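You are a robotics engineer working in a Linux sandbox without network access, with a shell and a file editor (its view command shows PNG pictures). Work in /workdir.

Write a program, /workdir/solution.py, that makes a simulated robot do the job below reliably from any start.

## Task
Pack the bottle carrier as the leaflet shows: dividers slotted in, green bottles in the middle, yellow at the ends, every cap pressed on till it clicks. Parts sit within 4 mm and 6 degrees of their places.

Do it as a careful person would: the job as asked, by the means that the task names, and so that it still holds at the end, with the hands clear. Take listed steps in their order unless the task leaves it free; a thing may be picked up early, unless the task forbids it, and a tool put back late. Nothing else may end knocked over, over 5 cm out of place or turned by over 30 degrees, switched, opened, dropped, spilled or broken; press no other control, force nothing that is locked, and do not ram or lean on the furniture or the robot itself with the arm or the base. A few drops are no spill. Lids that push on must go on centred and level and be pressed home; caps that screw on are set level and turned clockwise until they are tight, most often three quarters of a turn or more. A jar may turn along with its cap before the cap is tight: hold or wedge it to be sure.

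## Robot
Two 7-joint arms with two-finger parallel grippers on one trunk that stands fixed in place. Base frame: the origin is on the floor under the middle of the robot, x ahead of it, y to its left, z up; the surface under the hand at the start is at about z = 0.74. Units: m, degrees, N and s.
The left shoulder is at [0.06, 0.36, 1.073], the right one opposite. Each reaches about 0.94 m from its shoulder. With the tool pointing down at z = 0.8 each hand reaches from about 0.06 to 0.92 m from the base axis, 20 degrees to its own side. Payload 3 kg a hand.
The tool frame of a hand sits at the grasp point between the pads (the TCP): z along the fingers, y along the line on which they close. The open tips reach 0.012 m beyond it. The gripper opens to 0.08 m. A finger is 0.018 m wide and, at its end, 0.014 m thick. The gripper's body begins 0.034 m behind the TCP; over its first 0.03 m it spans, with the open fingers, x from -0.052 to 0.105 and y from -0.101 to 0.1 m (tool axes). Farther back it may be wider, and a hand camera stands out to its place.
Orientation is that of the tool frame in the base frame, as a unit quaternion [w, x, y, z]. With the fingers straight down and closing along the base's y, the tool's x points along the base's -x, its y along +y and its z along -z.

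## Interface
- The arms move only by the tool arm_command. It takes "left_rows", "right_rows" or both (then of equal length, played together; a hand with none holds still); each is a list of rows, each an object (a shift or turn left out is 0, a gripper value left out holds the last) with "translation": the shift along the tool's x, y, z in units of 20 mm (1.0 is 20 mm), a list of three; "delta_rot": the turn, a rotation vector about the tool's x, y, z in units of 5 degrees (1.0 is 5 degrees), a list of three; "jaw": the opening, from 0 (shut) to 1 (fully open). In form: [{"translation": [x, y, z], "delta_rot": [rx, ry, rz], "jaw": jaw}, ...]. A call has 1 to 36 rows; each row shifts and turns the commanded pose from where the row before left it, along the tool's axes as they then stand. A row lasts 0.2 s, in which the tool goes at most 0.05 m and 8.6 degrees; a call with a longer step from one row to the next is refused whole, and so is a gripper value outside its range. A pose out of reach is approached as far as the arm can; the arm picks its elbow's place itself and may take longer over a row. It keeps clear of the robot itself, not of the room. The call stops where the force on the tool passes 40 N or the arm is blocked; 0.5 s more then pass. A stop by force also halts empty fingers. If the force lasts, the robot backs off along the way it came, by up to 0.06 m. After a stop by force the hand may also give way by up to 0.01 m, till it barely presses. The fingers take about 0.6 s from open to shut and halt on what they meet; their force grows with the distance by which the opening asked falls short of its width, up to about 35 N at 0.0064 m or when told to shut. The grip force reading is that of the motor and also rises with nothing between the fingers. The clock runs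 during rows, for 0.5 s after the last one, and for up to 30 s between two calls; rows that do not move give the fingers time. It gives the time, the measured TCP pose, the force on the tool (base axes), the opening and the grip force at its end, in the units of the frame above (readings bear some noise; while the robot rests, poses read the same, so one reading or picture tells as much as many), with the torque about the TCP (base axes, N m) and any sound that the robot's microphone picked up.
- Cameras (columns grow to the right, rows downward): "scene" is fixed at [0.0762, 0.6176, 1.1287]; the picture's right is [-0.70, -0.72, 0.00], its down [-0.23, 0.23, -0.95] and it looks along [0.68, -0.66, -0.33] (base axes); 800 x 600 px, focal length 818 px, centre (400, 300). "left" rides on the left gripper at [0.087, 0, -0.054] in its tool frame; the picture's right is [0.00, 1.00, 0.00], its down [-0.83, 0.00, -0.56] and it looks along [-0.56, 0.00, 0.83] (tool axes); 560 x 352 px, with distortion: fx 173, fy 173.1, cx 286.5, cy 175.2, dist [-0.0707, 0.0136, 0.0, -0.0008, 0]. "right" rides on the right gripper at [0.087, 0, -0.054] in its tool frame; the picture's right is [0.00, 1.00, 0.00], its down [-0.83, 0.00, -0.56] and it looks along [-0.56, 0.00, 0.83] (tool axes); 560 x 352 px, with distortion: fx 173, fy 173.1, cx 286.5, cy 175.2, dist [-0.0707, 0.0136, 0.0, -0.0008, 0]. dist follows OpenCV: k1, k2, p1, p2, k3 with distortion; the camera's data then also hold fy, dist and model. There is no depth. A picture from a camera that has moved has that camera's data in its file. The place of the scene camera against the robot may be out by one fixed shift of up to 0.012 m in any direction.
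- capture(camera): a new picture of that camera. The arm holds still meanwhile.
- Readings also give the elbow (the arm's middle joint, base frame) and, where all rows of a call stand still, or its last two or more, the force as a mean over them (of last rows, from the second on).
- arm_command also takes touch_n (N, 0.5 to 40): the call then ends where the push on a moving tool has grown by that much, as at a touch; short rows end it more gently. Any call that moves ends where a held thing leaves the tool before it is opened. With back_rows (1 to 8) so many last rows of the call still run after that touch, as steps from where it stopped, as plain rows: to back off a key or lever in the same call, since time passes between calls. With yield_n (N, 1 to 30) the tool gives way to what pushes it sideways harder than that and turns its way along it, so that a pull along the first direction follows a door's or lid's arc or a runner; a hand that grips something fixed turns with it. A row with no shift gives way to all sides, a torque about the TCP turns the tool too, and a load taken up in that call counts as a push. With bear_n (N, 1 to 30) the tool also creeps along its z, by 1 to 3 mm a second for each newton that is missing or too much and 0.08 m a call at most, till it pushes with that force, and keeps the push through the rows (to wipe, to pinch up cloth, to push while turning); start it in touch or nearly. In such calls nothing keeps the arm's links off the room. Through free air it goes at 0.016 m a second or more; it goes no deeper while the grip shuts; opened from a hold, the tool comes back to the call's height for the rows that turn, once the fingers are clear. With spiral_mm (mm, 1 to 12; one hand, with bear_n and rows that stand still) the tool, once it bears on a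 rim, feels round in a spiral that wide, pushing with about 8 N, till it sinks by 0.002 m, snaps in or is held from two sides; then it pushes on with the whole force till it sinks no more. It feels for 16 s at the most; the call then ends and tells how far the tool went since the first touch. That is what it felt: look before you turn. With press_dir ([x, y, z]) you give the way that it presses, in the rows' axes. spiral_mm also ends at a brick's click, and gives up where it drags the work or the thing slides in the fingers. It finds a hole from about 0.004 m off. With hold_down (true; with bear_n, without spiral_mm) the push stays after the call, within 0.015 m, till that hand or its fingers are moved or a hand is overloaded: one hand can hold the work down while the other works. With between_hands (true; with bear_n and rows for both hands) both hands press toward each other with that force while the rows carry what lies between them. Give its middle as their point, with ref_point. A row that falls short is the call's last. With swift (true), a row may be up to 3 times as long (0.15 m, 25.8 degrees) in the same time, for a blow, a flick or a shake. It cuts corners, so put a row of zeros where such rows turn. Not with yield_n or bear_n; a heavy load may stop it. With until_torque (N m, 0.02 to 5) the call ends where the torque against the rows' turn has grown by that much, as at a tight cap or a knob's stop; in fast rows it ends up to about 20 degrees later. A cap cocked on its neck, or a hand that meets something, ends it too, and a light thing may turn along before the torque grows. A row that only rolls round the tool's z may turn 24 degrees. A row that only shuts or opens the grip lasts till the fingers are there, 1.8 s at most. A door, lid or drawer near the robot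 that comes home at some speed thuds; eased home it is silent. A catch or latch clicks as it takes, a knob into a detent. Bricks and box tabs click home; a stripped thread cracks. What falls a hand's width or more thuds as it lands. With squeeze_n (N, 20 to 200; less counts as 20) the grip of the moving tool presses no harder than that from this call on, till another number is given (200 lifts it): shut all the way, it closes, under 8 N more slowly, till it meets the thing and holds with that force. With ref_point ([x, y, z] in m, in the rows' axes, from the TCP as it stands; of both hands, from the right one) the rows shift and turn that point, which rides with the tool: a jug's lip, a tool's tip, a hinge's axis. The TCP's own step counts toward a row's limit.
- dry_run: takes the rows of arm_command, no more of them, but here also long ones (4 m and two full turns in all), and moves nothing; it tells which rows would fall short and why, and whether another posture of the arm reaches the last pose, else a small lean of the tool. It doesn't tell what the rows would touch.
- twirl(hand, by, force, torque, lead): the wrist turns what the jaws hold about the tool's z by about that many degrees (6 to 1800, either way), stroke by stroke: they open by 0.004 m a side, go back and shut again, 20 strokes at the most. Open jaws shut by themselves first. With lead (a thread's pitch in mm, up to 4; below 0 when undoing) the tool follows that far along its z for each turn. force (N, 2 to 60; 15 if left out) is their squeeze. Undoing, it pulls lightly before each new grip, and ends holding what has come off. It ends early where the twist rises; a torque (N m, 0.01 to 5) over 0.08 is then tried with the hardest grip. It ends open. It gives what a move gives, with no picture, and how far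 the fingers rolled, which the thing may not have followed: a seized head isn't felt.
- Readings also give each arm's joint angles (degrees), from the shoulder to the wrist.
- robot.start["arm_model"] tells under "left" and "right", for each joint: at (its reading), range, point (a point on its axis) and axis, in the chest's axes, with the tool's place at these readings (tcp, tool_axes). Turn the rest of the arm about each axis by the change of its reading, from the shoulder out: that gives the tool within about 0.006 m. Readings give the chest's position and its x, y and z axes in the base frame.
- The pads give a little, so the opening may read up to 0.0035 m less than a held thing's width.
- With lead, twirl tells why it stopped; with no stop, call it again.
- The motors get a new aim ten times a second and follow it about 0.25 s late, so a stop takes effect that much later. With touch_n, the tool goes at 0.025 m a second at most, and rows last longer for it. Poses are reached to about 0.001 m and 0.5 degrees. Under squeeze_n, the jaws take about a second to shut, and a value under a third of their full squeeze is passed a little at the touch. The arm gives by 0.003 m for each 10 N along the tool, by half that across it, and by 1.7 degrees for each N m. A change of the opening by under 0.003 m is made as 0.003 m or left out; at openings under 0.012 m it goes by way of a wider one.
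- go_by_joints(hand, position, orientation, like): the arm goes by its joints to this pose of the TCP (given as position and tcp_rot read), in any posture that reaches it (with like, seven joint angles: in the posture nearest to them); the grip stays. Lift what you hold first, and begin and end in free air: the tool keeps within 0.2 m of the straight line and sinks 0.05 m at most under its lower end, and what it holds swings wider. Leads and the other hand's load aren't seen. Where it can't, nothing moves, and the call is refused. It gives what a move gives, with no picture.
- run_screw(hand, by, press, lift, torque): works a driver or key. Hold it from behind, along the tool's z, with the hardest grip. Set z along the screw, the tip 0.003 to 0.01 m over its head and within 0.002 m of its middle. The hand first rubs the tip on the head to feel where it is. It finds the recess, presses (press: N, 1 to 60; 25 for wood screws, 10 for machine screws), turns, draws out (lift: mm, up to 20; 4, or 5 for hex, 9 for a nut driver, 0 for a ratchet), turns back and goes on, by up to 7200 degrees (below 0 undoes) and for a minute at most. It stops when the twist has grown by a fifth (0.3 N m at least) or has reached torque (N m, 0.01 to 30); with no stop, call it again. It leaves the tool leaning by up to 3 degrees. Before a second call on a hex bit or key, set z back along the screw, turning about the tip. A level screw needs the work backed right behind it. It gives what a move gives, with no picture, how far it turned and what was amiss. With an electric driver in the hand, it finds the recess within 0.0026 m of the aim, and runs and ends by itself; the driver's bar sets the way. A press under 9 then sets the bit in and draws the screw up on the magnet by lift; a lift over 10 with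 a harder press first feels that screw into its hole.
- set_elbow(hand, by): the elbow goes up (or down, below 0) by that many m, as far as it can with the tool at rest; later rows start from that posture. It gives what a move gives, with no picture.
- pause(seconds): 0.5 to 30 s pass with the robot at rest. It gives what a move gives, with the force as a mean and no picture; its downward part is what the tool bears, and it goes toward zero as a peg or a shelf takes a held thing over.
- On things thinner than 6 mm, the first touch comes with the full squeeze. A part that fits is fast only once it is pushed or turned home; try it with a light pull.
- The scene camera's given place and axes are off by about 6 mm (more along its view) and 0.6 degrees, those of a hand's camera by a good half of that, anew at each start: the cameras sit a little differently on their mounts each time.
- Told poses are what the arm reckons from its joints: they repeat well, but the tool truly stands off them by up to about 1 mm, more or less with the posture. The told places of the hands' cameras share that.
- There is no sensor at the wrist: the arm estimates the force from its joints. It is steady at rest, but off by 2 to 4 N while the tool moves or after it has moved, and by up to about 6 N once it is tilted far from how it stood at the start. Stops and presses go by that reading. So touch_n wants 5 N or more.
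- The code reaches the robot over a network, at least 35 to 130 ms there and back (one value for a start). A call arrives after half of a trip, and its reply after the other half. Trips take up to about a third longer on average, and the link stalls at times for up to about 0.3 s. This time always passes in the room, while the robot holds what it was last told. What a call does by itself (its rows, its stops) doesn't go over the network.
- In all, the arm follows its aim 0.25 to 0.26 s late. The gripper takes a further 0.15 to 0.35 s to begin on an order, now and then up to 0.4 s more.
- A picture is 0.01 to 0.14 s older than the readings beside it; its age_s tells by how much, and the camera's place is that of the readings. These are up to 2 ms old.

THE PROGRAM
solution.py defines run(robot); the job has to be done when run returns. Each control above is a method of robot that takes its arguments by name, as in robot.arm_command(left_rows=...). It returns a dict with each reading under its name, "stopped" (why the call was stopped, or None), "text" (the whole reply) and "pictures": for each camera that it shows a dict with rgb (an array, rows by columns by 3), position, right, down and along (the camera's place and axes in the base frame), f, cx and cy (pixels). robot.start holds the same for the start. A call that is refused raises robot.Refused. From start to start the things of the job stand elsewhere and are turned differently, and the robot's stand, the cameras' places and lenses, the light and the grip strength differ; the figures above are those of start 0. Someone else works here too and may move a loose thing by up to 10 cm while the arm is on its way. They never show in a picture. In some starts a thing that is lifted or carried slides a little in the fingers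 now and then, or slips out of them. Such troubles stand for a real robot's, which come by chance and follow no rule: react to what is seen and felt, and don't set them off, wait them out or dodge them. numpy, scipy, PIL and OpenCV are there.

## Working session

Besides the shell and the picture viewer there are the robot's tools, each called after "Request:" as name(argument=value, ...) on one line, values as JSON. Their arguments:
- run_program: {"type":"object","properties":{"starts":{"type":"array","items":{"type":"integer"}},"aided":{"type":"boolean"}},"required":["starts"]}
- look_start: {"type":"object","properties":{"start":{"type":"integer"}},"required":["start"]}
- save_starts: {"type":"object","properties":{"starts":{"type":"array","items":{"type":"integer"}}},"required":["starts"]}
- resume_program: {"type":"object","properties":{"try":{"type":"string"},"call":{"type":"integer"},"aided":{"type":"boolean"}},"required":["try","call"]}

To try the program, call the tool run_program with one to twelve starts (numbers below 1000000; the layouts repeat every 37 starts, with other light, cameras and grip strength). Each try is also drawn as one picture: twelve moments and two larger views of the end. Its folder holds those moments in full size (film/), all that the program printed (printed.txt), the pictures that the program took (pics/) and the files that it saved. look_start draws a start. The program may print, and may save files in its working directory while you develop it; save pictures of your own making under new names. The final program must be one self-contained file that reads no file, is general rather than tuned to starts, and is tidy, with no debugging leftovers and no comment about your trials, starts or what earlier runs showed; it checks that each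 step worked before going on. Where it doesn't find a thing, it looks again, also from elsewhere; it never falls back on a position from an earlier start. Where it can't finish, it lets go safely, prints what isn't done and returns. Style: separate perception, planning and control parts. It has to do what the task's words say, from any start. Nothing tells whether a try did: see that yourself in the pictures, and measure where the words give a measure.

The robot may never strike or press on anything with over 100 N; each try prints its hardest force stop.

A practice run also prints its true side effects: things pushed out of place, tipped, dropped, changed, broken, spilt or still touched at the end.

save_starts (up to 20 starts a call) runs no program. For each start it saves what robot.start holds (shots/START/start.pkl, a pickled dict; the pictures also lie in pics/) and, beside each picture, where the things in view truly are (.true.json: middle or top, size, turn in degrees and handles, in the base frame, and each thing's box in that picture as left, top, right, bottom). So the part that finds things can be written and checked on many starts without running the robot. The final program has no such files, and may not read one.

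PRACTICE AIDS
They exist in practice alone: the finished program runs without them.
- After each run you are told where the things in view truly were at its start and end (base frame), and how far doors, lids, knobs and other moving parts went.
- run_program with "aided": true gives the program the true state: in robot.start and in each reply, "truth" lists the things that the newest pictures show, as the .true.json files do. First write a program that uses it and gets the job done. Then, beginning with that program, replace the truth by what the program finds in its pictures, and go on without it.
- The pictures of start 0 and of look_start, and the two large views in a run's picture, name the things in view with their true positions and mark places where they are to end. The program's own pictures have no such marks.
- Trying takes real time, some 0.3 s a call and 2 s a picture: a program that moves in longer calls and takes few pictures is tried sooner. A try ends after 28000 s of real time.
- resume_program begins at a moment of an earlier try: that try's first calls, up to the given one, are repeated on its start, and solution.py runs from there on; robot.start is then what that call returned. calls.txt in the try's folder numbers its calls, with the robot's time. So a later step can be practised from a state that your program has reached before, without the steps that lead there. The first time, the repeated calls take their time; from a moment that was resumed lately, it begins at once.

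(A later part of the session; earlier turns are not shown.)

```bash
cd /workdir && ls && wc -l src/*.py && cat src/10_basics.py src/20_views.py
```

```text
__pycache__
a1.py
a2.py
a3.py
a4.py
base0.py
base1.py
build.sh
c2.py
c3.py
c4.py
calib_dev.py
ck.py
dev_tail.py
dv.py
e1.py
e10.py
e2.py
e3.py
e4.py
e5.py
e6.py
e7.py
e8.py
e9.py
ed.py
pics
runs
shots
solution.py
src
src_bak_030
src_bak_033
start0
t1.py
t10.py
t11.py
t12.py
t13.py
t14.py
t15.py
t16.py
t17.py
t18.py
t19.py
t2.py
t20.py
t21.py
t22.py
t23.py
t24.py
t25.py
t26.py
t26b.py
t3.py
t30.py
t31.py
t32.py
t33.py
t34.py
t35.py
t36.py
t37.py
t38.py
t39.py
t4.py
t40.py
t41.py
t5.py
t6.py
t7.py
t8.py
t9.py
tmp
tools.py
v1.png
v2.png
  199 src/10_basics.py
  180 src/20_views.py
  180 src/21_outlines.py
  118 src/22_search.py
  246 src/24_scene.py
  472 src/30_planning.py
  190 src/40_control.py
  408 src/50_job.py
 1993 total
"""Pack the bottle carrier: dividers, green bottles, yellow bottles, caps.

The file has five parts: sizes, perception, planning, control, and the job that ties them together.
Lengths are in metres and angles in degrees; places are in the base frame unless said otherwise.
"""
from collections import Counter, namedtuple
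from contextlib import suppress
from dataclasses import dataclass, field
from functools import cached_property, lru_cache, partial
from itertools import product

import cv2
import numpy as np
from scipy.optimize import linear_sum_assignment
from scipy.spatial.transform import Rotation

# ======================================================================================
# Sizes and small geometry helpers
# ======================================================================================

TABLE = 0.74

CARRIER_HALF = np.array([0.0546, 0.1066])      # outer half width (x) and half length (y)
CARRIER_HEIGHT = 0.0614
CARRIER_WALL = 0.004
CARRIER_TAPER = 0.002                          # how far the foot stands in from the rim
CARRIER_FLOOR = 0.004
CELL_PITCH = 0.052

DIVIDER_HEIGHT = 0.056
DIVIDER_THICKNESS = 0.003
RACK_HALF = np.array([0.068, 0.045])
RACK_FLOOR = 0.005
RACK_HEIGHT = 0.020
RACK_SLOTS = (-0.051, -0.017, 0.017, 0.051)    # nearest first; the last holds the long divider

BOTTLE_RADIUS = 0.022
BOTTLE_HEIGHT = 0.139
SHOULDER, COLLAR, NECK = 0.097, 0.116, 0.122   # heights at which these parts begin
COLLAR_RADIUS, NECK_RADIUS, FOIL_RADIUS = 0.013, 0.0101, 0.00925
LABEL_BAND = (0.026, 0.061)
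CAP_RADIUS, CAP_BORE = 0.0145, 0.0108
CAP_HEIGHT = 0.022
CAP_OVERLAP = 0.017                            # how far a seated cap reaches down over the neck

BOTTLES, DIVIDERS = ("green", "yellow"), ("long", "short")
NAMES = {"green": "green bottle", "yellow": "yellow bottle", "long": "long divider", "short": "short divider",
         "cap": "cap", "carrier": "carrier", "rack": "divider rack"}
BOXES = {"carrier": (*CARRIER_HALF, CARRIER_HEIGHT), "rack": (*RACK_HALF, RACK_HEIGHT),
         "long": (DIVIDER_THICKNESS / 2, 0.102, DIVIDER_HEIGHT),
         "short": (DIVIDER_THICKNESS / 2, 0.050, DIVIDER_HEIGHT)}
PROFILES = {"cap": ((0.0, CAP_HEIGHT), (CAP_RADIUS, CAP_RADIUS)),
            **dict.fromkeys(BOTTLES, ((0.0, SHOULDER, COLLAR, NECK, NECK + 1e-4, BOTTLE_HEIGHT),
                                      (BOTTLE_RADIUS,) * 2 + (COLLAR_RADIUS,) * 2 + (NECK_RADIUS,) * 2))}

FULL_OPENING = 0.08
FINGERTIP = 0.011                              # how far the tips reach beyond the TCP
STANDING, LYING, UPSIDE_DOWN = 0, 90, 180
UP = np.array([0.0, 0.0, 1.0])
POINTING_DOWN = np.diag([-1.0, 1.0, -1.0])


def turn(x=0.0, y=0.0, z=0.0):
    """Rotation matrix of a rotation vector given in degrees."""
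    return cv2.Rodrigues(np.radians([x, y, z]))[0]


def turn_between(start, end):
    """Rotation vector in degrees, in the axes of start, that leads to end."""
    return np.degrees(Rotation.from_matrix(start.T @ end).as_rotvec())


def wrap(angle, around=0.0, period=360.0):
    return (angle - around + period / 2) % period - period / 2 + around


def unit(vectors):
    return vectors / np.maximum(np.linalg.norm(vectors, axis=-1, keepdims=True), 1e-12)


def ramp(values, zero, one):
    return np.clip((values - zero) / (one - zero), 0.0, 1.0)


@dataclass
class Pose:
    """A rigid frame: where its origin is and how its axes lie."""
    at: np.ndarray
    axes: np.ndarray = field(default_factory=lambda: np.eye(3))

    @staticmethod
    def flat(x, y, yaw=0.0, z=TABLE):
        return Pose(np.array([x, y, z], float), turn(z=yaw))

    @staticmethod
    def hand(at, yaw, lean=0.0):
        """A tool pointing down; a positive lean raises its camera side."""
        return Pose(np.array(at, float), turn(z=yaw) @ POINTING_DOWN @ turn(y=lean))

    def __mul__(self, other):
        return Pose(self.at + self.axes @ other.at, self.axes @ other.axes)

    def inverse(self):
        back = np.linalg.inv(self.axes)        # the transpose would let rounding errors grow from fit to fit
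        return Pose(-back @ self.at, back)

    def world(self, points):
        return np.asarray(points) @ self.axes.T + self.at

    def local(self, points):
        return (np.asarray(points) - self.at) @ self.axes

    def shifted(self, x=0.0, y=0.0, z=0.0):
        """The same frame, moved along the base axes."""
        return Pose(self.at + [x, y, z], self.axes)

    def at_height(self, z):
        return self.shifted(z=z - self.at[2])

    def nudged(self, change):
        """The frame moved by (x, y, z in mm, turns about x, y, z in degrees) in its own axes."""
        return self * Pose(np.asarray(change[:3]) * 1e-3, turn(*change[3:]))

    @property
    def xy(self):
        return self.at[:2]

    @property
    def yaw(self):
        """Heading of the y axis against the base's y."""
        return np.degrees(np.arctan2(-self.axes[0, 1], self.axes[1, 1]))

    @property
    def tilt(self):
        return np.degrees(np.arccos(np.clip(self.axes[2, 2], -1, 1)))


def distance(first, second):
    return float(np.linalg.norm(first.xy - second.xy))


def rest_frame(kind, tipped):
    """The frame of a round thing that is tipped toward x by this angle, against the spot under its middle."""
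    (*_, height), (radius, *_) = PROFILES[kind]
    axes = turn(y=tipped)
    return Pose(UP * (radius if tipped == LYING else height / 2) - axes @ UP * height / 2, axes)


@dataclass(eq=False)
class Thing:
    """A thing on the table. Its frame lies in the middle of its underside; a divider runs along y."""
    kind: str
    pose: Pose

    @property
    def height(self):
        return BOXES[self.kind][2] if self.kind in BOXES else PROFILES[self.kind][0][-1]

    @property
    def middle(self):
        return self.pose.world(UP * self.height / 2)

    @property
    def half_width(self):
        return np.hypot(*BOXES[self.kind][:2]) if self.kind in BOXES else PROFILES[self.kind][1][0]

    @property
    def radius(self):
        """Of the smallest ball round the middle that holds the thing."""
        return np.hypot(self.half_width, self.height / 2)

    @property
    def tipped(self):
        """STANDING, LYING or UPSIDE_DOWN."""
        return 90 * round(self.pose.tilt / 90)

    @property
    def footing(self):
        """The level frame on which the thing rests, under its middle."""
        return self.pose * rest_frame(self.kind, self.tipped).inverse() if self.tipped else self.pose

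    def gap(self, points):
        """Distance of points from the thing; below zero inside it."""
        x, y, z = np.moveaxis(self.pose.local(points), -1, 0)
        beyond = [np.maximum(-z, z - self.height)]
        if self.kind in BOXES:
            beyond += [np.abs(x) - BOXES[self.kind][0], np.abs(y) - BOXES[self.kind][1]]
        else:
            beyond += [np.hypot(x, y) - np.interp(z, *PROFILES[self.kind])]
        return np.linalg.norm(np.maximum(beyond, 0), axis=0) + np.minimum(np.max(beyond, axis=0), 0)

    def moved_to(self, pose):
        return Thing(self.kind, pose)


class Setback(Exception):
    """A step did not work; the job looks again and decides anew."""


# ======================================================================================
# Perception
# ======================================================================================

MOUNT = Pose(np.array([0.08665, 0.0, -0.0533]), turn(y=-34.19) @ turn(z=90.0))
MOUNT_SPREAD = (3.0, 3.0, 3.0, 0.6, 0.6, 0.6)
PAD_HALF_WIDTH, PAD_FRONT, PAD_BACK = 0.0084, 0.0101, -0.0052
PAD_THICKNESS_SIDE, PAD_THICKNESS_BACK = 0.0094, 0.0081

# Mixes of balanced red, green and blue in which a thing is brighter than what surrounds it.
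CHANNELS = {"red": (1.0, -1.3, 0.3), "yellow": (0.0, 1.0, -1.0), "green": (-1.0, 1.0, 0.0),
            "brown": (0.0, 1.3, -1.5), "white": (0.0, 0.0, 1.0), "tinted": (0.0, 0.0, -1.0),
            "dark": (-0.33, -0.33, -0.33)}

Curve = namedtuple("Curve", "view channel points pixels normals usable")
Fit = namedtuple("Fit", "values support count weakest")    # weakest: the support of the worst curve


def table_part(image):
    """Pixels of the part of a picture that mostly shows the table top."""
    return image[:210:3, ::3].reshape(-1, 3)


class Camera:
    """What is learnt about a hand's camera: its true seat on its mount, and its colour cast."""

    def __init__(self, picture):
        self.mount = MOUNT
        table = np.median(table_part(picture["rgb"]), axis=0)
        self.cast = (table / table.mean()).astype(np.float32)


class View:
    """One picture, with the tool's place and opening when it was taken."""

    def __init__(self, camera, picture, position, opening):
        self.camera, self.picture, self.opening = camera, picture, opening
        u, _, vt = np.linalg.svd(np.column_stack([picture[k] for k in ("right", "down", "along")]))
        self.tool = Pose(np.array(position, float), u @ vt @ MOUNT.axes.T)
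        colour = picture["rgb"].astype(np.float32) / camera.cast
        table = table_part(colour)
        grey = table[np.ptp(table, axis=1) < 0.12 * table.max(axis=1)]
        self.colour = colour / np.float32(np.median(grey if len(grey) > 100 else table))
        self._channels = {}

    @property
    def eye(self):
        return self.tool * self.camera.mount

    def project(self, points):
        """Pixels of points of any leading shape; those behind or far beside the lens go off the picture."""
        local = self.eye.local(points)
        depth = np.maximum(local[..., 2], 1e-4)
        x, y = np.clip(local[..., 0] / depth, -3, 3), np.clip(local[..., 1] / depth, -3, 3)
        k1, k2, p1, p2, k3 = self.picture["dist"]
        r2 = x * x + y * y
        gain = 1 + r2 * (k1 + r2 * (k2 + r2 * k3))
        column = self.picture["f"] * (x * gain + 2 * p1 * x * y + p2 * (r2 + 2 * x * x))
        row = self.picture["fy"] * (y * gain + p1 * (r2 + 2 * y * y) + 2 * p2 * x * y)
        return np.stack([column + self.picture["cx"] - 0.5, row + self.picture["cy"] - 0.5], axis=-1)

    def channel(self, name):
        """One of the mixes or, for "red hue" and the like, a mask, which does not fade in the shade."""
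        if name.endswith(" hue"):
            return self.masks[name.removesuffix(" hue")]
        if name not in self._channels:
            self._channels[name] = self.colour @ np.float32(CHANNELS[name])
        return self._channels[name]

    @cached_property
    def masks(self):
        """For each colour, how surely each pixel has it (0 to 1)."""
        colour = cv2.GaussianBlur(self.colour, (0, 0), 0.6)
        top = np.maximum(colour.max(axis=2), 0.2)
        warm, gold = (colour[..., 0] - colour[..., 1]) / top, (colour[..., 1] - colour[..., 2]) / top
        return {"red": ramp(warm, 0.22, 0.36) * ramp(gold - 0.2 * warm, 0.13, 0.06),
                "yellow": ramp(gold, 0.34, 0.44) * ramp(warm, -0.05, 0.08),
                "green": ramp(gold, 0.12, 0.24) * ramp(warm, -0.10, -0.22),
                "brown": (ramp(gold, 0.12, 0.19) * ramp(gold, 0.44, 0.36)
                          * ramp(warm, 0.08, 0.15) * ramp(warm, 0.45, 0.36)),
                "plain": ramp(np.hypot(warm, gold), 0.24, 0.14)}

    @cached_property
    def open_area(self):
        """1 where the picture shows the room, 0 on the gripper and at the border."""
        area = np.zeros(self.colour.shape[:2], np.float32)
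        area[3:-3, 3:-3] = 1
        inner = self.opening / 2
        sections = [(0.0105, 0.009, 0.0, 0.0145), (-0.006, 0.009, 0.0, 0.0155),
                    (-0.025, 0.011, 0.009, 0.027), (-0.036, 0.011, 0.009, 0.027)]
        blocks = [[(sx * x, side * (inner + y), z) for z, x, *ys in pair for y in ys for sx in (-1, 1)]
                  for pair in zip(sections, sections[1:]) for side in (-1, 1)]
        for block in blocks:
            pixels = self.project(self.tool.world(block)).round().astype(np.int32)
            cv2.fillConvexPoly(area, cv2.convexHull(pixels), 0)
        area[int(self.project(self.tool.world([0.018, 0.0, -0.034]))[1]):] = 0
        return cv2.erode(area, np.ones((3, 3)))

    @staticmethod
    def read(image, pixels):
        """Image values at pixels of any leading shape; 0 off the picture."""
        flat = pixels.reshape(-1, 2).astype(np.float32)
        rows = np.pad(flat, ((0, -len(flat) % 256), (0, 0))).reshape(-1, 256, 2)
        return cv2.remap(image, rows, None, cv2.INTER_LINEAR).ravel()[:len(flat)].reshape(pixels.shape[:-1])

    def from_above(self, height, *images):
        """The images redrawn on the search grid, for the plane at this height over the table."""
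        pixels = self.project(GRID + (TABLE + height) * UP).astype(np.float32)
        return [cv2.remap(image, pixels, None, cv2.INTER_LINEAR) for image in images]

    def hidden(self, points, things):
        """Which of the points lie behind one of the things."""
        eye = self.eye.at
        rays = points[:, None] + np.arange(0.003, 0.3, 0.006)[:, None] * unit(eye - points)[:, None]
        before_eye = ((eye - rays) * (eye - points)[:, None]).sum(axis=-1) > 0
        blocked = np.zeros(len(points), bool)
        for thing in things:
            near = before_eye & (np.linalg.norm(rays - thing.middle, axis=-1) < thing.radius + 0.002)
            if near.any():
                blocked[np.nonzero(near)[0][thing.gap(rays[near]) < 0.001]] = True
        return blocked

    def curve(self, channel, points, along, outward, usable=True, on_gripper=False):
        """Picture of an edge, across which the channel drops outward; with no channel, any step will do."""
        pixels, ahead, outside = self.project(np.stack([points, points + 2e-4 * along, points + 2e-4 * outward]))
        normals = unit(ahead - pixels)[:, ::-1] * [1, -1]
        normals *= np.where(((outside - pixels) * normals).sum(axis=1) < 0, -1, 1)[:, None]
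        in_sight = np.ones(len(pixels), bool) if on_gripper else self.read(self.open_area, pixels) > 0.99
        return Curve(self, channel, points, pixels, normals, in_sight & usable)


def find_edges(curve, reach, least_step=0.07):
    """Search along the normals for the drop of the channel; gives the pixels and which were found."""
    steps = np.arange(-reach - 1.5, reach + 1.51, 0.5)
    sideways = curve.normals[:, ::-1] * [1, -1]
    line = curve.pixels[:, None] + steps[:, None] * curve.normals[:, None]
    image = curve.view.channel(curve.channel or "white")
    profile = np.mean([View.read(image, line + k * sideways[:, None]) for k in (-0.8, 0, 0.8)], axis=0)
    drop, places = profile[:, :-4] - profile[:, 4:], steps[2:-2]
    if curve.channel is None:
        drop = np.abs(drop)
    inner = drop[:, 1:-1]
    peaks = (inner >= drop[:, :-2]) & (inner >= drop[:, 2:])
    best = np.argmax(inner * peaks * np.exp(-0.5 * (places[1:-1] / reach) ** 2), axis=1)
    rows = np.arange(len(best))
    before, peak, after = drop[rows, best], drop[rows, best + 1], drop[rows, best + 2]
    fine = np.clip(0.25 * (before - after) / np.minimum(before - 2 * peak + after, -1e-6), -0.5, 0.5)
    found = curve.usable & peaks[rows, best] & (peak > least_step)
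    return curve.pixels + (places[best + 1] + fine)[:, None] * curve.normals, found


def fit_outline(model, spread, reaches, others=()):
    """Find the values, about zero within spread, at which the model's curves lie on picture edges."""
    prior = np.asarray(spread, float) ** -2
    values = np.zeros(len(prior))
    for reach in reaches:
        curves = [curve._replace(usable=curve.usable & ~curve.view.hidden(curve.points, others))
                  for curve in model(values)]
        edges, found = map(np.concatenate, zip(*[find_edges(curve, reach) for curve in curves]))
        normals = np.concatenate([curve.normals for curve in curves])

        def misfit(trial):
            pixels = np.concatenate([curve.pixels for curve in model(trial)])
            return ((pixels - edges) * normals).sum(axis=1)[found]

        error = misfit(values)
        slopes = np.column_stack([(misfit(values + step) - error) / 0.02 for step in 0.02 * np.eye(len(values))])
        for scale in (0.6 * reach, 0.3 * reach, 0.2 * reach, 0.15 * reach):
            weights = 2.0 / (1 + (error / scale) ** 2)
            change = -np.linalg.solve(slopes.T @ (slopes * weights[:, None]) + np.diag(prior),
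                                      slopes.T @ (weights * error) + prior * values)
            values, error = values + change, error + slopes @ change
    close = found.copy()
    close[found] = np.abs(error) < 0.4 * reaches[-1]
    usable = np.array([curve.usable.sum() for curve in curves])
    hits = np.array([part.sum() for part in np.split(close, np.cumsum([len(curve.pixels) for curve in curves])[:-1])])
    weakest = (hits / np.maximum(usable, 1))[usable >= 5].min(initial=1.0)
    return Fit(values, hits.sum() / max(usable.sum(), 1), hits.sum(), weakest)
```

```bash
cd /workdir && cat src/21_outlines.py src/22_search.py
```

```text
# ---- Outlines of the things --------------------------------------------------------------

def straight_edge(view, channel, frame, start, end, outward, count, **options):
    points = frame.world(np.linspace(start, end, count))
    along = frame.axes @ unit(np.subtract(end, start))
    return view.curve(channel, points, along, frame.axes @ outward, **options)


def pad_outline(view):
    curves = []
    for side in (-1, 1):
        x, near, far, flank, back = (PAD_HALF_WIDTH, *(side * (view.opening / 2 + depth) for depth in
                                                       (0.0025, 0.0065, PAD_THICKNESS_SIDE, PAD_THICKNESS_BACK)))
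        edges = [((x, near, PAD_FRONT), (x, far, PAD_FRONT), (0, 0, 1)),
                 ((-x, near, PAD_BACK), (-x, far, PAD_BACK), (-1, 0, 0)),
                 ((x, flank, PAD_FRONT - 0.002), (x, flank, PAD_BACK + 0.002), (0, side, 0)),
                 ((x - 0.003, back, PAD_BACK), (0.002 - x, back, PAD_BACK), (0, side, 0))]
        curves += [straight_edge(view, "dark", view.tool, *edge, 4, on_gripper=True) for edge in edges]
    return curves


def carrier_outline(view, carrier, with_foot=True):
    """The outer edge of the rim where it borders on the background; on the sides that face the eye, the foot."""
    pose = carrier.pose
    eye = pose.local(view.eye.at)
    curves = []
    for axis, side in product((0, 1), (-1, 1)):
        outward, along = side * np.eye(3)[axis], np.eye(3)[1 - axis]
        sight = unit(np.array([CARRIER_HALF[axis] - side * eye[axis], eye[2] - CARRIER_HEIGHT]))
        rim = (outward * (CARRIER_HALF[axis] - 0.001 * (1 - sight[1]))
               + UP * (CARRIER_HEIGHT - 0.001 * (1 - abs(sight[0]))))
        foot = outward * (CARRIER_HALF[axis] - CARRIER_TAPER)
        reach = along * (CARRIER_HALF[1 - axis] - 0.009)
        curves += [straight_edge(view, "red", pose, rim - reach, rim + reach, outward, 24 - 10 * axis,
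                                 usable=sight[0] > -0.01),
                   straight_edge(view, "red hue", pose, foot - reach, foot + reach, outward, 12 - 5 * axis,
                                 usable=with_foot and sight[0] < -0.15)]
    return curves


def facing_sides(view, thing):
    """For each upright side of a box, given as (axis, sign): whether it faces the eye."""
    eye = thing.pose.local(view.eye.at)
    return {(axis, side): side * eye[axis] > BOXES[thing.kind][axis] for axis, side in product((0, 1), (-1, 1))}


def box_ends(view, thing, low=0.45):
    """The upright edges that bound a box against what lies behind it, from this share of its height up."""
    (*half, height), facing = BOXES[thing.kind], facing_sides(view, thing)
    return [straight_edge(view, "brown", thing.pose, *([x * half[0], y * half[1], z * height] for z in (0.94, low)),
                          unit(np.array([x, y, 0.0])), round(11 * (1 - low)), usable=facing[0, x] != facing[1, y])
            for x, y in product((-1, 1), repeat=2)]


def box_sides(view, thing, at_foot):
    """The long edges that bound a box against what lies behind it: at its far top, or at its near foot."""
    *half, height = BOXES[thing.kind]
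    curves = []
    for (axis, side), faces in facing_sides(view, thing).items():
        outward, reach = side * np.eye(3)[axis], np.eye(3)[1 - axis] * (half[1 - axis] - 0.004)
        middle = outward * half[axis] + UP * height * (not at_foot)
        if half[1 - axis] > 0.01:
            curves.append(straight_edge(view, "brown", thing.pose, middle - reach, middle + reach,
                                        -UP if at_foot else outward, 14, usable=faces == at_foot))
    return curves


def box_outline(view, thing):
    return box_ends(view, thing) + box_sides(view, thing, at_foot=False)


def held_divider_outline(view, divider):
    curves = box_ends(view, divider, 0.06) + box_sides(view, divider, at_foot=True)
    return curves + [curve._replace(channel="brown hue") for curve in curves]


def round_edge(view, channel, pose, heights, radii, angles, upright, outward=None, **options):
    """Points on a round thing, at angles counted from the side of the eye, on a flank or on a rim."""
    eye = pose.local(view.eye.at)
    heights, radii, angles = np.broadcast_arrays(heights, radii, np.radians(angles) + np.arctan2(eye[1], eye[0]))
    radial = np.stack([np.cos(angles), np.sin(angles), 0 * angles], axis=-1)
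    points = radial * radii[:, None] + UP * heights[:, None]
    along = unit(np.gradient(points, axis=0)) if upright else np.cross(UP, radial)
    outward = radial if outward is None else outward
    return view.curve(channel, pose.world(points), along @ pose.axes.T, outward @ pose.axes.T, **options)


def flanks(view, channel, thing, low, high, count, usable=True, **options):
    """The two sides of a round thing between two heights."""
    heights = np.linspace(low, high, count)
    radii = np.interp(heights, *PROFILES[thing.kind])
    eye = thing.pose.local(view.eye.at)
    cosine = (radii[0] + (radii[-1] - radii[0]) / (high - low) * (eye[2] - low)) / max(np.hypot(*eye[:2]), 1e-6)
    angle = np.degrees(np.arccos(np.clip(cosine, -1, 1)))
    return [round_edge(view, channel, thing.pose, heights, radii, side * angle, True,
                       usable=usable and abs(cosine) < 0.9, **options) for side in (-1, 1)]


def foil_outline(view, bottle, **options):
    return [round_edge(view, "white", bottle.pose, BOTTLE_HEIGHT, FOIL_RADIUS, np.linspace(-120, 120, 17), False,
                       **options)]


def bottle_outline(view, bottle, **options):
    sides = [*flanks(view, bottle.kind, bottle, LABEL_BAND[1] + 0.008, SHOULDER - 0.003, 5, **options),
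             *flanks(view, bottle.kind, bottle, SHOULDER + 0.003, COLLAR - 0.004, 4, **options)]
    if not bottle.tipped:
        return foil_outline(view, bottle, **options) + sides
    label = [round_edge(view, bottle.kind, bottle.pose, height, BOTTLE_RADIUS, np.linspace(-45, 45, 7), False, way * UP)
             for height, way in zip(LABEL_BAND, (1, -1))]
    return sides + label + flanks(view, bottle.kind, bottle, 0.004, LABEL_BAND[0] - 0.004, 4)


def held_bottle_outline(view, bottle):
    arc = np.linspace(-50, 50, 9)
    return [*bottle_outline(view, bottle, on_gripper=True),
            round_edge(view, bottle.kind, bottle.pose, 0.001, BOTTLE_RADIUS, arc, False),
            round_edge(view, "tinted", bottle.pose, LABEL_BAND[1], BOTTLE_RADIUS + 0.0004, arc, False)]


def cap_outline(view, cap):
    """The bright face that is on top, and the bore where the open end is in sight."""
    rim, circle = partial(round_edge, view, pose=cap.pose, upright=False), np.arange(0, 360, 20)
    if not cap.tipped:
        return [rim("white", heights=CAP_HEIGHT, radii=CAP_RADIUS - 0.0004, angles=circle)]
    eye = cap.pose.local(view.eye.at)
    bore = rim("dark", heights=0.0, radii=CAP_BORE, angles=circle, usable=unit(eye)[2] < -0.4)
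    if cap.tipped == UPSIDE_DOWN:
        return [bore, rim("white", heights=0.0, radii=CAP_RADIUS, angles=circle)]
    upper_side = np.linspace(-45, 45, 7) + wrap(180 - np.degrees(np.arctan2(eye[1], eye[0]))) / 2
    ends = [rim("white", heights=height, radii=CAP_RADIUS, angles=upper_side, outward=way * UP)
            for height, way in ((0.0, -1), (CAP_HEIGHT, 1))]
    return [bore, *ends, *flanks(view, "white", cap, 0.003, CAP_HEIGHT - 0.003, 4)]


def held_cap_outline(view, cap):
    rim = partial(round_edge, view, None, cap.pose, upright=False, on_gripper=True)
    return [rim(0.0, CAP_RADIUS, np.linspace(-55, 55, 13)),
            rim(CAP_HEIGHT, CAP_RADIUS - 0.0001, np.linspace(-60, 60, 11)),
            rim(CAP_HEIGHT - 0.0005, CAP_RADIUS - 0.0005, np.linspace(105, 255, 13)),
            *flanks(view, "white", cap, 0.008, CAP_HEIGHT - 0.003, 5, on_gripper=True)]


OUTLINES = {"carrier": carrier_outline, "cap": cap_outline, **dict.fromkeys(BOTTLES, bottle_outline),
            **dict.fromkeys(("rack", *DIVIDERS), box_outline)}
HELD_OUTLINES = {"cap": held_cap_outline, **dict.fromkeys(BOTTLES, held_bottle_outline),
                 **dict.fromkeys(DIVIDERS, held_divider_outline)}


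def refine(things, views, spread, reaches=(6, 3, 2), others=(), outline=None):
    """Fit things that move as one. The spread tells how far the first may be off: x, y, z in mm and three turns."""
    free, lead = np.nonzero(spread)[0], things[0].pose
    riders = [lead.inverse() * thing.pose for thing in things]

    def placed(values):
        pose = lead.nudged(np.bincount(free, values, 6))
        return [thing.moved_to(pose * rider) for thing, rider in zip(things, riders)]

    def model(values):
        return [curve for thing in placed(values) for view in views
                for curve in (outline or OUTLINES[thing.kind])(view, thing)]

    fit = fit_outline(model, np.asarray(spread)[free], reaches, others)
    return placed(fit.values)[0].pose, fit


def calibrate_hand_camera(camera, views, carrier):
    """Find how the camera truly sits on its hand, from the pads and the carrier's rim in several views."""
    def placed(values):
        camera.mount = MOUNT.nudged(values[:6])
        return carrier.moved_to(carrier.pose.nudged([*values[6:9], 0, 0, values[9]]))

    def model(values):
        moved = placed(values)
        return [curve for view in views for curve in carrier_outline(view, moved, with_foot=False) + pad_outline(view)]

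    fit = fit_outline(model, (*MOUNT_SPREAD, 30, 30, 1, 10), (14, 10, 6, 3, 2))
    return placed(fit.values).pose.at_height(TABLE), fit


# ---- Searching the table top -------------------------------------------------------------

GRID_STEP = 0.003
GRID = np.stack(np.meshgrid(np.arange(0.24, 0.95, GRID_STEP), np.arange(-0.58, 0.58, GRID_STEP), 0.0,
                            indexing="ij"), axis=-1)[:, :, 0].astype(np.float32)


def colour_map(views, colour, height):
    """For each spot at this height over the table: how surely it lies inside a thing of this colour."""
    shown = seen = 0.0
    for view in views:
        own, plain, sight = view.from_above(height, view.masks[colour], view.masks["plain"], view.open_area)
        shown, seen = shown + sight * own, seen + sight * np.maximum(own, plain)
    return (shown / (seen + 0.3)) ** 2


def stencil(inside, yaw=0.0, reach=0.14):
    """Filter kernel that averages over the spots, given in a turned frame, for which inside(x, y) holds."""
    steps = np.arange(-round(reach / GRID_STEP), round(reach / GRID_STEP) + 1) * GRID_STEP
    spots = np.stack(np.meshgrid(steps, steps, indexing="ij"), axis=-1) @ turn(z=yaw)[:2, :2]
    kernel = inside(spots[..., 0], spots[..., 1]).astype(np.float32)
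    return kernel / kernel.sum()


def band(half, inner, outer, x0=0.0):
    """The strip round a rectangle, from inner to outer beyond its edge."""
    def inside(x, y):
        beyond = np.maximum(np.abs(x - x0) - half[0], np.abs(y) - half[1])
        return (beyond > inner) & (beyond <= outer)
    return inside


def ring(inner, outer):
    return stencil(lambda x, y: (np.hypot(x, y) >= inner) & (np.hypot(x, y) < outer), reach=0.033)


def sweep(image, kernel):
    return cv2.filter2D(image, -1, kernel, borderType=cv2.BORDER_CONSTANT)


def peaks(score_at, yaws=(0,), least=0.1, apart=0.025):
    """The poses with the highest scores, best first, each with its score."""
    turned = np.array([score_at(yaw) for yaw in yaws])
    scores = turned.max(axis=0)
    while scores.max() > least:
        row, column = np.unravel_index(scores.argmax(), scores.shape)
        yield Pose.flat(*GRID[row, column, :2], yaws[turned[:, row, column].argmax()]), float(scores.max())
        scores[np.linalg.norm(GRID - GRID[row, column], axis=-1) < apart] = 0


def best_pose(score_at, yaws):
    return next(peaks(score_at, yaws, -np.inf))


def search_carrier(views):
    red = colour_map(views, "red", CARRIER_HEIGHT - 0.002) + colour_map(views, "red", 0.01)
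    return best_pose(lambda yaw: sweep(red / 2, stencil(band(CARRIER_HALF, -0.012, 0.0), yaw)
                                       - stencil(band(CARRIER_HALF, 0.0, 0.012), yaw)), range(-90, 90, 4))


def search_rack(views, dividers, carrier):
    """Gives the pose of the rack; dividers tells what should stand in its slots."""
    body, top = (colour_map(views, "brown", height) * (carrier.gap(GRID + TABLE * UP) > 0)
                 for height in (RACK_HEIGHT - 0.004, DIVIDER_HEIGHT - 0.004))
    boards = [(BOXES[divider.kind], x) for divider, x in zip(dividers, RACK_SLOTS)]

    def score_at(yaw):
        score = sweep(body, stencil(band(RACK_HALF, -0.012, 0.0), yaw) - stencil(band(RACK_HALF, 0.0, 0.012), yaw))
        for box, x in boards:
            score += sweep(top, stencil(band(box, -1, 0.001, x), yaw) - stencil(band(box, 0.008, 0.016, x), yaw)) / 2
        return score
    return best_pose(score_at, range(-60, 61, 4))


def search_standing_bottles(views, colour):
    base, body, neck = (colour_map(views, colour, height) for height in (0.012, 0.08, 0.128))
    disc, around = ring(0.0, BOTTLE_RADIUS - 0.004), ring(BOTTLE_RADIUS + 0.003, BOTTLE_RADIUS + 0.009)
    parts = (sweep(base, disc - 0.5 * around), sweep(body, disc - 0.5 * around),
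             sweep(neck, ring(0.0, 0.009) - 0.5 * ring(0.014, 0.022)))
    return peaks(lambda _: np.cbrt(np.prod(np.maximum(parts, 0), axis=0)), apart=2 * BOTTLE_RADIUS - 0.006)


def search_lying_bottles(views, colour):
    body, bottle = colour_map(views, colour, BOTTLE_RADIUS), Thing(colour, rest_frame(colour, LYING))

    def gap(x, y):
        return bottle.gap(np.stack([x, y, 0 * x + BOTTLE_RADIUS], axis=-1))

    def coloured(x, y):
        return (gap(x, y) < -0.003) & (np.digitize(x + BOTTLE_HEIGHT / 2, LABEL_BAND) != 1)

    return peaks(lambda yaw: sweep(body, stencil(coloured, yaw, 0.09)
                                   - stencil(lambda x, y: (gap(x, y) < 0.012) & ~coloured(x, y), yaw, 0.09)),
                 range(0, 360, 10), apart=0.04)


def search_caps(views, tipped):
    """Spots where the top of a cap would be plain, and brighter than what lies round it."""
    height, bright = {STANDING: (CAP_HEIGHT, 0.009), UPSIDE_DOWN: (CAP_HEIGHT, 0.0125), LYING: (0.026, 0.006)}[tipped]
    headings = [np.array([np.cos(angle), np.sin(angle)]) for angle in np.arange(10) * np.pi / 5]
    inner, outer = ([stencil(lambda x, y: np.hypot(x - radius * dx, y - radius * dy) < 0.0035, reach=0.024)
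                     for dx, dy in headings] for radius in (bright, 0.019))
    total = seen = 0.0
    for view in views:
        light, plain, sight = view.from_above(height, view.channel("white"), view.masks["plain"], view.open_area)
        drops = np.sort([1 - sweep(light, out) / (sweep(light, within) + 0.05) for within, out in zip(inner, outer)], 0)
        weight = sweep(plain * sight, ring(0.0, CAP_RADIUS)) ** 4
        total, seen = total + weight * ramp(drops[1:4].mean(axis=0), 0.08, 0.25), seen + weight
    return peaks(lambda _: total / (seen + 0.5))


def search_parts(views, kind, tipped):
    """Footings at which a bottle or a cap may be, the likeliest first."""
    if kind == "cap":
        return [pose for pose, _ in search_caps(views, tipped)]
    return [pose for pose, _ in (search_lying_bottles if tipped else search_standing_bottles)(views, kind)]
```

```bash
cd /workdir && cat src/24_scene.py
```

```text
# ---- What is known of the scene ----------------------------------------------------------

ON_TABLE = (10, 10, 0, 0, 0, 0)        # spreads for refine: sliding, and sliding with turning
ON_TABLE_TURNED = (10, 10, 0, 0, 0, 5)
ON_ITS_SIDE = (0, 10, 10, 10, 0, 0)
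LEAST_SUPPORT = {"cap": {STANDING: 0.75, UPSIDE_DOWN: 0.75, LYING: 0.7},
                 **dict.fromkeys(BOTTLES, {STANDING: 0.45, LYING: 0.66})}
SURE_SUPPORT = {"cap": 0.93, **dict.fromkeys(BOTTLES, 0.45)}
LEAST_HELD_SUPPORT = {"cap": 0.72, **dict.fromkeys((*BOTTLES, *DIVIDERS), 0.5)}


@dataclass(eq=False)
class Seat:
    kind: str
    place: Pose        # in the carrier's frame
    filled: bool = False
    clicked: bool = False

    @property
    def done(self):
        return self.filled and (self.clicked or self.kind != "cap")


def leaflet_seats():
    """The places of all parts, in the order of the leaflet."""
    cells = [(x * CELL_PITCH, y * CELL_PITCH) for y in (0.5, -0.5, 1.5, -1.5) for x in (0.5, -0.5)]
    return [Seat("long", Pose.flat(0, 0, 0, CARRIER_FLOOR)),
            *(Seat("short", Pose.flat(0, y * CELL_PITCH, 90, CARRIER_FLOOR)) for y in (0, 1, -1)),
            *(Seat("green" if abs(y) < CELL_PITCH else "yellow", Pose.flat(x, y, 0, CARRIER_FLOOR)) for x, y in cells),
            *(Seat("cap", Pose.flat(x, y, 0, CARRIER_FLOOR + BOTTLE_HEIGHT - CAP_OVERLAP)) for x, y in cells)]


class Scene:
    def __init__(self):
        self.carrier = Thing("carrier", Pose.flat(0, 0))
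        self.rack = Thing("rack", Pose.flat(0, 0))
        self.slots = [Thing(kind, self.rack.pose * Pose.flat(x, 0, 0, RACK_FLOOR))
                      for kind, x in zip(("short", "short", "short", "long"), RACK_SLOTS)]
        self.loose = []
        self.seats = leaflet_seats()
        self.homes = {}        # where the carrier and the rack stood at first
        self.failed_picks = []

    @property
    def racked(self):
        """The dividers that are not in the carrier yet; they leave the rack from its far end."""
        return self.slots[:len(self.open_seats(*DIVIDERS))]

    def seated(self, seat):
        return Thing(seat.kind, self.carrier.pose * seat.place)

    @property
    def packed(self):
        return [self.seated(seat) for seat in self.seats if seat.filled]

    def open_seats(self, *kinds):
        return [seat for seat in self.seats if not seat.filled and seat.kind in (kinds or NAMES)]

    def things(self, *without):
        everything = [self.carrier, self.rack, *self.racked, *self.loose, *self.packed]
        return [thing for thing in everything if thing not in without]

    def move_rack(self, pose):
        change = pose * self.rack.pose.inverse()
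        for thing in (self.rack, *self.racked):
            thing.pose = change * thing.pose

    def remove(self, thing):
        self.loose = [other for other in self.loose if other is not thing]


def best_views(views, thing, others, count=4):
    """The nearest views that have the thing's top in sight."""
    top = np.array([2 * thing.middle - thing.footing.at])

    def drawback(view):
        covered = view.read(view.open_area, view.project(top))[0] < 0.5 or view.hidden(top, others)[0]
        return np.linalg.norm(view.eye.at - top) + covered
    return sorted(views, key=drawback)[:count]


def carrier_in(scene, views, in_front=(), spread=(5, 5, 0, 0, 0, 2)):
    """The carrier's pose as these views show it, or None if it is not about where it is thought to be."""
    others = [*(thing for thing in (*scene.loose, *scene.packed) if thing.kind not in DIVIDERS), *in_front]
    pose, fit = refine([scene.carrier], views, spread, (7, 4, 2.5), others)
    return pose if fit.support > 0.6 and fit.count >= 12 and (fit.weakest > 0.3 or len(views) > 1) else None


def track_carrier(scene, views, in_front=(), **options):
    pose = carrier_in(scene, views, in_front, **options)
    scene.carrier.pose = pose or scene.carrier.pose
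    return pose is not None


def find_carrier(scene, views, in_front=()):
    """Keep the carrier's pose if the views bear it out, or else search for it."""
    for searching in (False, True):
        if searching:
            scene.carrier.pose = search_carrier(views)[0]
        if track_carrier(scene, best_views(views, scene.carrier, []), in_front, spread=ON_TABLE_TURNED):
            return True
    return False


def find_rack(scene, views):
    pose, score = search_rack(views, scene.racked, scene.carrier)
    if score < 0.2:
        return False
    scene.move_rack(pose)
    if scene.racked:
        lead = scene.racked[0]
        pose, _ = refine(scene.racked, best_views(views, lead, []), ON_TABLE_TURNED, (5, 3, 2),
                         [scene.carrier, *scene.loose, *scene.packed])
        scene.move_rack(pose * lead.pose.inverse() * scene.rack.pose)
    return True


def sightings(views, kind, tipped, others, count):
    """Things that the search suggests and whose outline is really in the pictures, each with its fit."""
    spots = [spot for spot in search_parts(views, kind, tipped)
             if all(other.gap(spot.at + 0.01 * UP) > 0 for other in others)]
    for spot, yaw in product(spots[:count], range(0, 360, 30 if (kind, tipped) == ("cap", LYING) else 360)):
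        thing = Thing(kind, spot * Pose.flat(0, 0, yaw, 0) * rest_frame(kind, tipped))
        thing.pose, fit = refine([thing], best_views(views, thing, others),
                                 ON_ITS_SIDE if tipped == LYING else ON_TABLE, (10, 6, 4, 3), others)
        if fit.support >= LEAST_SUPPORT[kind][tipped] and fit.count >= 14:
            yield thing, fit


def clarity(sighting):
    """Hits less misses."""
    _, fit = sighting
    return fit.count * (2 - 1 / max(fit.support, 0.01))


def distinct(seen, others):
    """The sightings, the clearest first, without those that overlap a clearer one."""
    kept = []
    for thing, fit in sorted(seen, key=clarity, reverse=True):
        if all(other.gap(thing.middle) > 0.008 for other in (*dict(kept), *others)):
            kept.append((thing, fit))
    return kept


def find_parts(views, kind, others, wanted):
    """The loose bottles or caps of a kind. Lying ones are looked for only if too few are seen clearly."""
    upright = {STANDING: wanted + 12, UPSIDE_DOWN: wanted + 24} if kind == "cap" else {STANDING: wanted + 8}
    seen = distinct([pair for tipped, count in upright.items()
                     for pair in sightings(views, kind, tipped, others, count)], others)
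    sure = [thing for thing, fit in seen if fit.support >= SURE_SUPPORT[kind]]
    if len(sure) < wanted:
        seen = distinct([*seen, *sightings(views, kind, LYING, [*others, *sure], 8)], others)
    return [thing for thing, _ in seen[:wanted]]


def seen_in_seat(scene, seat, views):
    """Whether the top of a bottle or a cap shows at its place in the carrier."""
    thing = scene.seated(seat)
    _, fit = refine([thing], best_views(views, thing, []), (2, 2, 0, 0, 0, 0), (4, 3, 2),
                    outline=cap_outline if seat.kind == "cap" else foil_outline)
    return fit.support > 0.5 and fit.count >= 14


def read_scene(scene, views):
    """Find everything anew; gives the kinds of the things that should be about but were not found."""
    scene.loose = []
    missing = [] if find_carrier(scene, views) else ["carrier"]
    for kind in (*BOTTLES, "cap"):
        seats, others = scene.open_seats(kind), [scene.carrier, *scene.packed, *scene.loose]
        if not seats:
            continue
        found = find_parts(views, kind, others, len(seats))
        if len(found) < len(seats) and scene.open_seats()[0].kind == kind:
            for seat in seats:
                seat.filled = seen_in_seat(scene, seat, views)
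        scene.loose += found
        missing += [kind] * (len(scene.open_seats(kind)) - len(found))
    return missing + ([] if find_rack(scene, views) else ["rack"])


def locate(scene, thing, views):
    """Correct the pose of a thing from close views; False if it is not about where it was.

    A divider may have slid along its slot. Its top hardly shows against the rack, so its ends have to bear it out.
    """
    others, board = scene.things(thing, scene.rack, *scene.racked), thing.kind in DIVIDERS
    spread = ON_TABLE_TURNED if board else ON_ITS_SIDE if thing.tipped == LYING else ON_TABLE
    for slide in (0, -12, 12, -24, 24) if board else (0,):
        pose, fit = refine([thing.moved_to(thing.pose.nudged((0, slide, 0, 0, 0, 0)))], views, spread, (9, 5, 3), others)
        if board:
            _, fit = refine([thing.moved_to(pose)], views[:1], (0.5, 0.5, 0, 0, 0, 0), (3,), others, box_ends)
        if fit.support > 0.55 and fit.count >= 5:
            thing.pose = pose
            return True
    return False


def find_open_end(cap, view):
    """Turn a lying cap round if a view of one end shows that it lies the other way."""
    ways = [cap.moved_to(cap.footing * Pose.flat(0, 0, yaw, 0) * rest_frame("cap", LYING)) for yaw in (0, 180)]
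    pose, fit = max((refine([way], [view], ON_ITS_SIDE, (6, 4, 3)) for way in ways), key=clarity)
    if fit.support > 0.55:
        cap.pose = pose


def locate_neck(view, bottle, in_front):
    """Where the mouth of a packed bottle is, or None if its foil is not seen."""
    pose, fit = refine([bottle], [view], (4, 4, 0, 0, 0, 0), (8, 4, 2), in_front, foil_outline)
    return pose.world(UP * BOTTLE_HEIGHT) if fit.count >= 8 else None


def measure_held(view, thing, tool, doubted, others=()):
    """The pose of a held thing, or None if it is not seen.

    The jaws leave it free only to slide along the pads and to turn about the line on which they close.
    Unless its pose is doubted, it counts as having slipped only where that explains the picture clearly better.
    """
    grip, board = thing.pose.local(tool.at), thing.kind in DIVIDERS
    along, about = np.eye(3)[[1, 0] if board else [0, 1]]

    def attempt(slide, sink, angle, play=(8, 8, 10), reaches=(7, 4, 3)):
        axes = turn(*(angle * about))
        start = thing.pose * Pose(grip - axes @ grip + 1e-3 * (slide * along - sink * UP), axes)
        spread = (*(play[0] * along + 0.5 * about + play[1] * UP), *(play[2] * about))
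        return refine([thing.moved_to(start)], [view], spread, reaches, others, HELD_OUTLINES[thing.kind])

    pose, fit = attempt(0, 0, 0, (2, 0.7, 0.3), (4, 3))
    if fit.support < 0.9 or doubted:
        starts = [(0, 0, 0)] if fit.support > 0.6 else product((0, -12, 12, -24, 24) if board else (0, -6, 6),
                                                               (0, 7), (0, -10, 10))
        slipped, better = max((attempt(*start) for start in starts), key=lambda result: result[1].count)
        if better.count > (1.05 if doubted else 1.2) * fit.count and better.support > LEAST_HELD_SUPPORT[thing.kind]:
            return slipped
    return pose if fit.support > 0.55 else None


def measure_from_aside(scene, view, held, tool, doubted):
    """The pose of a held divider from the other hand's view, set against the carrier so that arm errors cancel."""
    carrier = carrier_in(scene, [view], [held])
    if carrier is None:
        return None
    error = carrier * scene.carrier.pose.inverse()
    pose = measure_held(view, held.moved_to(error * held.pose), error * tool, doubted, scene.loose)
    return pose and error.inverse() * pose
```

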